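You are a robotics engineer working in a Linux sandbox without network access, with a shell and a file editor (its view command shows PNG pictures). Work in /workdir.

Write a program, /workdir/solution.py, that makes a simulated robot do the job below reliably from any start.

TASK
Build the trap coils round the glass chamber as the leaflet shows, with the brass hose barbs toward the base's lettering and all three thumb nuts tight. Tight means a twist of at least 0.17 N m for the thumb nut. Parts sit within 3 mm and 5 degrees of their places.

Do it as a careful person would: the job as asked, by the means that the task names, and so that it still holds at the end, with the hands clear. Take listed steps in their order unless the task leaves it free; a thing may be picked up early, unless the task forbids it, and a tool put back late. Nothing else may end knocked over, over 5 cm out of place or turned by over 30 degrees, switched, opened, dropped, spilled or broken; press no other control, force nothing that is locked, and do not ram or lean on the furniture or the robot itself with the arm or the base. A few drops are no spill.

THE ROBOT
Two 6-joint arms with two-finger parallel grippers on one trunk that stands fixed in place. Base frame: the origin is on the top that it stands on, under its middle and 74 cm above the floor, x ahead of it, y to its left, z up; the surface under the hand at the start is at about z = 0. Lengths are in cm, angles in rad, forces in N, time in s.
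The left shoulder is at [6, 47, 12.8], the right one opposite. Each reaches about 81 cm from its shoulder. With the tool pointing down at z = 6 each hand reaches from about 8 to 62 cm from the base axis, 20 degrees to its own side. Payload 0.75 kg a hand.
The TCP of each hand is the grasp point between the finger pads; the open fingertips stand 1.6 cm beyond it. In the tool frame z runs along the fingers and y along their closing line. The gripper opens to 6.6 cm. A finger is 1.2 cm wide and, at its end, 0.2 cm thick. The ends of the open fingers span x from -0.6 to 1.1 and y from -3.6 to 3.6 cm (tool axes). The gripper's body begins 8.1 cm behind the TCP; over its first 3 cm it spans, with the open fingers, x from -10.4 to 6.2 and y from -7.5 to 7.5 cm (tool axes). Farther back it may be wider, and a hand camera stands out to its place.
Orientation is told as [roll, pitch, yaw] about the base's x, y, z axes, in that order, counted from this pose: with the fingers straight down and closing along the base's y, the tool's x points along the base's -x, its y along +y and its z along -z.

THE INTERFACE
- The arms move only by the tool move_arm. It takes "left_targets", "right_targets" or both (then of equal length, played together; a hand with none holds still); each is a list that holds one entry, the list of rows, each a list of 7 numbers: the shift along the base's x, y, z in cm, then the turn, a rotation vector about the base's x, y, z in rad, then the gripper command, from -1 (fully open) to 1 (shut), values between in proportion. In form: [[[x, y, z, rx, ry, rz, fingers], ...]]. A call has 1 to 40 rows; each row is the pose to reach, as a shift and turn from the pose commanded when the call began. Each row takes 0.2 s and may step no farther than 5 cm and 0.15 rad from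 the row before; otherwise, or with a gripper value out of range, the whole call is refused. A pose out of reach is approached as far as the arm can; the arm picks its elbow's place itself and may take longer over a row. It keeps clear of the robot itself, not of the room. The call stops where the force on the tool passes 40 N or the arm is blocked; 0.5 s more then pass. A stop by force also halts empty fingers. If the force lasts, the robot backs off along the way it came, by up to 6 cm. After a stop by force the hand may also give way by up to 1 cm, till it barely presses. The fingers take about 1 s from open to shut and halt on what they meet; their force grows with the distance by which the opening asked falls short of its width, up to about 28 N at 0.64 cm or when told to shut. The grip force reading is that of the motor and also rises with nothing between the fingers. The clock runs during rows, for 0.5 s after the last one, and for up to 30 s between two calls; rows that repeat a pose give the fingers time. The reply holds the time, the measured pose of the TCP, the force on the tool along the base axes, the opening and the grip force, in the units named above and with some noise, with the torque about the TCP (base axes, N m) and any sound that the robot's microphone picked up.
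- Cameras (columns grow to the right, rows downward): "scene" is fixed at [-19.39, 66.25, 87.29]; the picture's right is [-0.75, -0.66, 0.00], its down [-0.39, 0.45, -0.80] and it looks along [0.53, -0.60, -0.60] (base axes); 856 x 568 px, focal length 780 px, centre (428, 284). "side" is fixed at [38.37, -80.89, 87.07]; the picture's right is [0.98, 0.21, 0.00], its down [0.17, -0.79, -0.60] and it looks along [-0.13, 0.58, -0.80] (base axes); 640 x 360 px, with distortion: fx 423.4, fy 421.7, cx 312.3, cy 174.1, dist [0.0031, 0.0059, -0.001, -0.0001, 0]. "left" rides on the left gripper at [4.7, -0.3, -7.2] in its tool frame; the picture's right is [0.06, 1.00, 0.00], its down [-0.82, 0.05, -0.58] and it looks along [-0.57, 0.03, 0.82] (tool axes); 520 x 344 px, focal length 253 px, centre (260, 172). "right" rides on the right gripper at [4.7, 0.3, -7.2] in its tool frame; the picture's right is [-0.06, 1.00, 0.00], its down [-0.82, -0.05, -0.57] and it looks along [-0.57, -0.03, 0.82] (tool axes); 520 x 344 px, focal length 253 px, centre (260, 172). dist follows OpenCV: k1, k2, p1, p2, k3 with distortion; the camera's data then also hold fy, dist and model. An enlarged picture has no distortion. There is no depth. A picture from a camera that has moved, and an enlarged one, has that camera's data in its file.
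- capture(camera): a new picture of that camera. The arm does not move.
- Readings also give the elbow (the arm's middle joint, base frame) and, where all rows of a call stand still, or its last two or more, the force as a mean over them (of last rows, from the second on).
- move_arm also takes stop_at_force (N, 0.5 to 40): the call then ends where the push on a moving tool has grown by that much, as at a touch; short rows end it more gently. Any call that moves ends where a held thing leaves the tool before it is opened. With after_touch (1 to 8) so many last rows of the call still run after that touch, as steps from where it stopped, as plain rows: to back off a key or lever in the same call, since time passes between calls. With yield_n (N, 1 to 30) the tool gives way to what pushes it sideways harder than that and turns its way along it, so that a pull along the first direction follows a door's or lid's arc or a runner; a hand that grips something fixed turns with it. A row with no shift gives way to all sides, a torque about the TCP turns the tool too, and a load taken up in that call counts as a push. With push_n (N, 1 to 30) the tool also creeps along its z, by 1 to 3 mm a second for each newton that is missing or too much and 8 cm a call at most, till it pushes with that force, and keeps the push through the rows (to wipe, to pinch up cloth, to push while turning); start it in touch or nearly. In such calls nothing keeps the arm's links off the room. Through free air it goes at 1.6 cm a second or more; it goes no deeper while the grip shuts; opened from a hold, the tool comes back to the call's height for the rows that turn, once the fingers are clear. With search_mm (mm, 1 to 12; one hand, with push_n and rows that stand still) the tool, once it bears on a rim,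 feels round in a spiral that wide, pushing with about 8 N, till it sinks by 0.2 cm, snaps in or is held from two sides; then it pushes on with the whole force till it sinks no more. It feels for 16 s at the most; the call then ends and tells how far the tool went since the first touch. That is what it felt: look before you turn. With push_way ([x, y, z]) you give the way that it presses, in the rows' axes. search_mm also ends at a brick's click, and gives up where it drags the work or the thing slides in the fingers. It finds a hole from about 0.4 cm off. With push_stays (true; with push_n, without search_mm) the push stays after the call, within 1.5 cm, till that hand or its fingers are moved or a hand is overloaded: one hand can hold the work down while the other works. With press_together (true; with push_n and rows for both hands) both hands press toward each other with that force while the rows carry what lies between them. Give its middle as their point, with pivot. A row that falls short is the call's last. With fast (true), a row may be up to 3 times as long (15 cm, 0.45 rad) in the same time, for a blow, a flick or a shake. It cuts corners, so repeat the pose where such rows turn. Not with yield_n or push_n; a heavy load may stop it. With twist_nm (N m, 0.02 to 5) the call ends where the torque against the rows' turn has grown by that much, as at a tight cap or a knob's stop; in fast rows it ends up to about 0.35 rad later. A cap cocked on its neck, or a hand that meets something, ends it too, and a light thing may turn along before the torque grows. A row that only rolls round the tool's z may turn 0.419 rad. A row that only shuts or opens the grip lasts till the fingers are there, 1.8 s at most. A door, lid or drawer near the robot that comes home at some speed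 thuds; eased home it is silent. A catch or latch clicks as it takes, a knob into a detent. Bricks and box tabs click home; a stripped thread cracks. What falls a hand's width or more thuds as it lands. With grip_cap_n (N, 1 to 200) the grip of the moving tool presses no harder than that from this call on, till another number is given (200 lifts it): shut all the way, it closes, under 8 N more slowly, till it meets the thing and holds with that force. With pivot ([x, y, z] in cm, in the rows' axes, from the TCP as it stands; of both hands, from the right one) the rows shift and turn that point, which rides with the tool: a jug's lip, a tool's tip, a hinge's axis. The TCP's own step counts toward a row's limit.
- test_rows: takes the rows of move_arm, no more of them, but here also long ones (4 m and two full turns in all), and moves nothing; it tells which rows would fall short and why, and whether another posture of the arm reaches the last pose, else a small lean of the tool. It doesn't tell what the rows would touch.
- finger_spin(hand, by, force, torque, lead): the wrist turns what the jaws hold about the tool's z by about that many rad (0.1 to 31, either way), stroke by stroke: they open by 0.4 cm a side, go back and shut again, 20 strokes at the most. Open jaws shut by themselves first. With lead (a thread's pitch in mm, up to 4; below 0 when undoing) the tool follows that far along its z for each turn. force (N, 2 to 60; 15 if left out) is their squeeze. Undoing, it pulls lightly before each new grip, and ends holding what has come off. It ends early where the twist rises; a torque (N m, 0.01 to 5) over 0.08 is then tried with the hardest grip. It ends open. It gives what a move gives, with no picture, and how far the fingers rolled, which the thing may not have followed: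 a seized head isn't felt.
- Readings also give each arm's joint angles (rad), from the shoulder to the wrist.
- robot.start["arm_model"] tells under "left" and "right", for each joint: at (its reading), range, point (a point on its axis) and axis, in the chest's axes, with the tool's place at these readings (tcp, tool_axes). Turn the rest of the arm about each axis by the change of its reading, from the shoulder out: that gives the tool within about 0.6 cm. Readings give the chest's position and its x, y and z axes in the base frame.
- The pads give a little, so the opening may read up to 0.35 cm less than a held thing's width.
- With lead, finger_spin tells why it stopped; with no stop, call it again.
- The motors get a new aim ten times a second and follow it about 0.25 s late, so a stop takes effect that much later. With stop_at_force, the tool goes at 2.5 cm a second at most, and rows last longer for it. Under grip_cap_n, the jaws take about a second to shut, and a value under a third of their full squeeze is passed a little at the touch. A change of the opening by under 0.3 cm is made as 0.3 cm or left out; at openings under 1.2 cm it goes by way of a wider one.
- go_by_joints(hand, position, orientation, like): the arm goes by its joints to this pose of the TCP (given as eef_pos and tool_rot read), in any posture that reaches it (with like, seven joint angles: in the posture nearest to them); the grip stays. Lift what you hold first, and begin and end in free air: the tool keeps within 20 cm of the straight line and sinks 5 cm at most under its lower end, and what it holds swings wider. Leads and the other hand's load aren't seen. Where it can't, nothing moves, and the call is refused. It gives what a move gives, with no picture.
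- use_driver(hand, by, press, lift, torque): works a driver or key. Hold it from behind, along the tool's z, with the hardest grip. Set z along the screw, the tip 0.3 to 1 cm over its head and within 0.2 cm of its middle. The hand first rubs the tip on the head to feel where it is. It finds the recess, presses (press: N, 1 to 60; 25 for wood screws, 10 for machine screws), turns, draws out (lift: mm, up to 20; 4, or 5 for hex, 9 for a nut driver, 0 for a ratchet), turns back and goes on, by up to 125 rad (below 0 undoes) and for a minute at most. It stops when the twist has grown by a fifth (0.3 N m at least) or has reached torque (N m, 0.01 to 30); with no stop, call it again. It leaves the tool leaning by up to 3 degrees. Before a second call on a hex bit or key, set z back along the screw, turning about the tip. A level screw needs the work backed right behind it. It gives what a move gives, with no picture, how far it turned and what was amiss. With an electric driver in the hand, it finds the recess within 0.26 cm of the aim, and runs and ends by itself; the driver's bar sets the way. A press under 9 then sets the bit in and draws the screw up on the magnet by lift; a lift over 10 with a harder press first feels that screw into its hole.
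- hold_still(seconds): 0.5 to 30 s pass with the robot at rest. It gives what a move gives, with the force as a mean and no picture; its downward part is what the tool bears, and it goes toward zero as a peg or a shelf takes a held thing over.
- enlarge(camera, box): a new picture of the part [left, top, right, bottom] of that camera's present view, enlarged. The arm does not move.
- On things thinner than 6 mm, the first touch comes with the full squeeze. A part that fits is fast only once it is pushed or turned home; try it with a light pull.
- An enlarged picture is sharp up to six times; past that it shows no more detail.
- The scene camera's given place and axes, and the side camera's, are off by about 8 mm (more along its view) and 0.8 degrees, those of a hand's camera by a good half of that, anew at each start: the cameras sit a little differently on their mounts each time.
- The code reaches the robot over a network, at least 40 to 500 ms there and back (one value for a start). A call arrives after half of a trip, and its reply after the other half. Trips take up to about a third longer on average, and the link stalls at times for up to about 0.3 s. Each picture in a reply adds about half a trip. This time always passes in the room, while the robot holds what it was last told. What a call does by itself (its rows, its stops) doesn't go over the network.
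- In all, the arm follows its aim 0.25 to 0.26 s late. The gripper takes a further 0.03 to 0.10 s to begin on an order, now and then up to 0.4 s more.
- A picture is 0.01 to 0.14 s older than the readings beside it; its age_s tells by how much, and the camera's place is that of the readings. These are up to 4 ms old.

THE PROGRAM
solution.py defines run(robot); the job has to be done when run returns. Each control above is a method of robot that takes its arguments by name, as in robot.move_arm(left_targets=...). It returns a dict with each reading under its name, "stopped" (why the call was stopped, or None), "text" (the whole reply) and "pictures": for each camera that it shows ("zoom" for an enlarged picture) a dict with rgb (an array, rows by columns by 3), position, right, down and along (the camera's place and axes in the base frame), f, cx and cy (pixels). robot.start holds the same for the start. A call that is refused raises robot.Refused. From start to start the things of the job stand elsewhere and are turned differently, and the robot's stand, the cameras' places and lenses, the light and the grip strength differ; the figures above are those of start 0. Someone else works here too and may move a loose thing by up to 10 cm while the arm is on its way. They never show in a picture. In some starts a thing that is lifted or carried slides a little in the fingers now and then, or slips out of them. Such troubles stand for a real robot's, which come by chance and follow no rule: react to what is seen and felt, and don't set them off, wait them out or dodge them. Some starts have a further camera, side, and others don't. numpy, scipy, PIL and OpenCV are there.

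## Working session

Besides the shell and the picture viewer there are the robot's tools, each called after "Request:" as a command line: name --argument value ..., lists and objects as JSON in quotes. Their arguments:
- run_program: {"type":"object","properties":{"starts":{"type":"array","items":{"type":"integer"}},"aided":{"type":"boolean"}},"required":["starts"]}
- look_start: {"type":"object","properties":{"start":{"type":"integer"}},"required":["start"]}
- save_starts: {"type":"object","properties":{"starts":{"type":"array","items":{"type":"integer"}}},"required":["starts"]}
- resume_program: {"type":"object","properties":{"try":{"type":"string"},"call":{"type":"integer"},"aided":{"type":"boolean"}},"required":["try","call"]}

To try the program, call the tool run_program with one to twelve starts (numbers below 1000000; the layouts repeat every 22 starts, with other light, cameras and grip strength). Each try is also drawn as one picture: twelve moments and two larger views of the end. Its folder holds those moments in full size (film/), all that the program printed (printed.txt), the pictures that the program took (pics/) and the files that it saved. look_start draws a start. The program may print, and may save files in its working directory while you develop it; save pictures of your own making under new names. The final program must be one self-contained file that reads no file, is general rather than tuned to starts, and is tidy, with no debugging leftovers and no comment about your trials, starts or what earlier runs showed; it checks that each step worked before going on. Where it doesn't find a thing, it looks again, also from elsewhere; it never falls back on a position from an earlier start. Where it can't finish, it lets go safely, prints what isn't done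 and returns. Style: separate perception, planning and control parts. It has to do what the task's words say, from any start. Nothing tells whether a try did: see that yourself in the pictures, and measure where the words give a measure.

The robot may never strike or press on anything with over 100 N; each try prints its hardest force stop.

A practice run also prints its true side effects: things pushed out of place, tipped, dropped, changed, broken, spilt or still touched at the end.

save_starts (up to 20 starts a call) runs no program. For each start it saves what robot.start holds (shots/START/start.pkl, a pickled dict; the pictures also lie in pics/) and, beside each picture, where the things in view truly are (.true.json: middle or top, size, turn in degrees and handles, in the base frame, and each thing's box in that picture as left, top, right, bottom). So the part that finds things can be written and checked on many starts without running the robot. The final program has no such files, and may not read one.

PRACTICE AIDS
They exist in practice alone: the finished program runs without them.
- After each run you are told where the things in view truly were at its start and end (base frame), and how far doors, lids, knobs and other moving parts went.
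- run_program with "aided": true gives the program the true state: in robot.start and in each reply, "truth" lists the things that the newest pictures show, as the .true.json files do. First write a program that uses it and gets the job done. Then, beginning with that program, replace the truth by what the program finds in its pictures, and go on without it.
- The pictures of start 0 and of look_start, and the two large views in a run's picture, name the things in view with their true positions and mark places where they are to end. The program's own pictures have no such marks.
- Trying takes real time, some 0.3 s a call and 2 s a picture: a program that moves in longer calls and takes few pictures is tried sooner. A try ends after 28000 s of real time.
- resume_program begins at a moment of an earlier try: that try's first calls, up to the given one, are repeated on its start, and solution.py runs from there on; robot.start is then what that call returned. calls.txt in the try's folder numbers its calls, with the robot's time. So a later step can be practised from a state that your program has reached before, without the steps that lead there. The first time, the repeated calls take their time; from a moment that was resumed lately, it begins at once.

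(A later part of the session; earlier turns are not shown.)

```bash
cd /workdir; tail -32 runs/015_start0/out.txt | cut -c1-260; echo; cut -c1-150 runs/016_start0/out.txt | head -30; grep -c . runs/015_start0/calls.txt; grep -A12 "inhand glass" runs/015_start0/out.txt | cut -c1-200 | head -20
```

```text
stroke 5.79 None tz -0.049 lag 3.6 [-0.02 -0.01 12.65] [-2.1, -2.6, 0.1] 2.39 7.2
   nut [-0.   -0.01 10.61] 0.71
   settle [1]
stroke 5.79 None tz -0.09 lag 9.0 [-0.03  0.05 12.53] [-1.2, -0.5, 0.3] 2.39 6.4
   nut [-0.01 -0.01 10.52] 0.69
   settle [4]
stroke 5.77 None tz -0.08 lag 11.2 [ 0.    0.06 12.4 ] [2.2, 2.0, 0.5] 2.39 6.5
   nut [-0.01 -0.   10.43] 0.67
   settle [2]
stroke 5.78 None tz -0.096 lag 8.5 [-0.02  0.02 12.29] [0.9, -0.1, 0.4] 2.39 6.0
   nut [-0.   -0.02 10.35] 0.66
   settle [3]
stroke 5.78 None tz -0.146 lag 8.5 [-0.03  0.01 12.19] [0.4, 0.6, 0.4] 2.39 6.8
   nut [ 0.02 -0.02 10.28] 0.64
   settle [1]
stroke 3.7 stopped in row 12 (right hand): the torque grew by the amount asked; the commanded pose is now the measured one tz 0.179 lag 0.0 [-0.4   0.03 12.17] [-3.1, -2.1, 0.8] 2.39 3.8
   nut [ 0.    0.01 10.22] 0.63
   settle [5]
tight 29.7 tz -0.221 lag 12.1 
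tight 35.7 tz -0.273 lag 16.4 
tight 43.2 tz -0.242 lag 13.1 
tight 37.2 tz -0.254 lag 16.0 
tight 44.8 tz -0.238 lag 11.2 
tight 41.2 tz -0.16 lag 9.9 
tight 41.8 tz -0.134 lag 8.2 
tight 34.4 tz -0.145 lag 13.8 
tight 44.6 tz -0.14 lag 9.2 
tight 41.6 tz -0.083 lag 7.6 
tight 34.9 tz -0.092 lag 12.8 
tight 34.8 tz -0.198 lag 17.9 
tight 43.6 tz -0.279 lag 14.3 
tight 39.1 tz -0.267 lag 15.1 

2.33 27.8 [ 0.74  0.27  1.66 -0.04  1.26 -2.89]
start -39 157.0 -0.081
-34 152.0 -0.099 2.33 [0.1, 0.8, 0.1] 
-28 146.0 -0.129 2.33 [0.4, 1.7, 1.4] 
-23 140.0 -0.074 2.33 [0.2, 1.4, 1.0] 
-17 135.0 -0.124 2.33 [0.3, 0.0, -0.2] 
-11 129.0 -0.108 2.33 [1.4, 1.0, -0.2] 
-6 124.0 -0.163 2.33 [1.5, 1.1, 0.6] 
0 118.0 -0.194 2.33 [1.0, 1.1, 0.3] 
5 113.0 -0.209 2.33 [-0.2, 0.1, 0.9] 
11 109.0 -0.234 2.33 [0.4, 1.0, 0.2] 
17 105.0 -0.331 2.33 [0.4, 0.4, 0.2] 
23 103.0 -0.317 2.36 [-1.6, -1.1, -0.6] 
28 102.0 -0.306 2.36 [-0.5, -0.6, 3.6] 
34 102.0 -0.189 2.33 [-2.4, -0.2, 3.2] 
40 102.0 -0.207 2.29 [-5.7, -3.4, 1.9] 
46 102.0 -0.264 2.29 [-4.7, -1.3, 4.5] 
52 102.0 -0.23 2.26 [-3.6, -0.7, 3.5] 
58 102.0 -0.024 2.14 [-6.6, -1.7, 3.0] 
63 101.0 -0.123 2.08 [-5.6, -1.3, 2.7] 
69 101.0 -0.12 2.01 [-6.7, -0.6, 2.5] 
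75 101.0 0.019 0.0 [-1.3, -1.4, -0.5] d in row 3 (right hand): the held thing left the tool; the commanded pose is now
80 101.0 -0.087 0.0 [-1.2, -0.6, -0.4] 
86 101.0 -0.041 0.0 [-1.0, 0.3, 0.4] 
92 101.0 -0.072 0.0 [-2.5, -1.3, -0.7] 
98 101.0 -0.042 0.0 [-1.6, -0.8, -2.5] 
103 101.0 -0.072 0.0 [-2.6, -0.8, 0.1] 
109 101.0 -0.049 0.0 [-1.3, -1.9, -0.4] 
115 101.0 -0.081 0.0 [-1.3, -1.0, -0.1] 
121 101.0 -0.042 0.0 [-2.6, -1.0, -0.8] 
380
 inhand glass 0.76 174 d [ 0.39  0.07 -0.  ] [0.04 0.11 0.03] sd [0.09 0.08 0.06] [0.01 0.01 0.02] inTool [0.03 0.02 7.06] w 1.92
 inhand glass 0.81 174 d [-0.3   0.12 -0.  ] [-0.02 -0.05  0.02] sd [0.11 0.09 0.06] [0.01 0.01 0.02] inTool [0.09 0.01 7.04] w 1.92
 sight 0.89 95 [-0.08 -0.06 -0.05] [-0.01  0.05  0.01] tip [-0.02  0.07  0.01]
 hover True [2] [-0.07  0.02 -0.13] [ 0.03  0.02 -0.01] F[0.7, 0.3, -1.6]
 entered [-0.5   0.53 -0.09] [0.01 0.03 0.13] F[-1.5, -1.5, -1.5]
 down [-0.09 -0.   -0.08] [0.07 0.07 0.05] F[3.0, 3.2, 1.1]
 inhand glass 0.77 174 d [ 0.18  0.07 -0.  ] [ 0.    0.03 -0.01] sd [0.11 0.09 0.06] [0.01 0.01 0.02] inTool [0.06 0.03 7.05] w 1.92
 locate spacer 0.99 [14.83  1.99  0.03] moved [ 0.03 -0.01] 0.0
 at grasp [-0.15  0.29  0.15] [-0.12 -0.08  0.02] F[-2.2, -1.2, -0.6] -> [0.01 0.16 0.1 ] [-0.06 -0.02  0.03] F[-1.1, -0.7, 0.2] [0, 1]
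 shut 1.24 27.5 [ 0.04 -0.17 -0.05] [0.06 0.06 0.01] F[0.5, 0.4, -0.3]
 inhand spacer 1.0 82 d [-0.46  0.3   0.  ] [-0.04  0.07 -0.08] sd [0.22 0.16 0.06] [0.01 0.02 0.04] inTool [ 0.06 -0.02  3.51] w 1.24
 inhand spacer 0.96 82 d [ 0.33 -0.04  0.  ] [-0.   -0.02  0.04] sd [0.27 0.15 0.06] [0.01 0.02 0.04] inTool [ 0.08 -0.01  3.47] w 1.24
 sight 0.85 144 [ 0.03 -0.04 -0.02] [ 0.02  0.04 -0.01] tip [ 0.01  0.04 -0.01]
 hover True [3] [ 0.21 -0.11 -0.06] [-0.06 -0.   -0.03] F[-0.4, 0.3, -0.8]
 entered [ 0.46 -0.43 -0.08] [-0.04 -0.02  0.05] F[-1.4, -1.1, -0.6]
 down [ 0.14  0.03 -0.08] [-0.01  0.04 -0.  ] F[0.5, 0.7, 0.0]
 inhand spacer 0.6 82 d [-0.16  0.29 -0.  ] [-0.01 -0.02  0.05] sd [0.39 0.18 0.06] [0.01 0.04 0.09] inTool [ 0.1  -0.01  3.42] w 1.24
 locate spacer 0.99 [ 6.74 24.57  0.07] moved [0.14 0.17] 0.0
 at grasp [ 0.15 -0.06 -0.09] [0.11 0.07 0.35] F[-3.9, -5.4, -0.6] -> [0.13 0.2  0.24] [-0.04  0.09  0.08] F[2.1, 3.0, 1.1] [3, 2]
```

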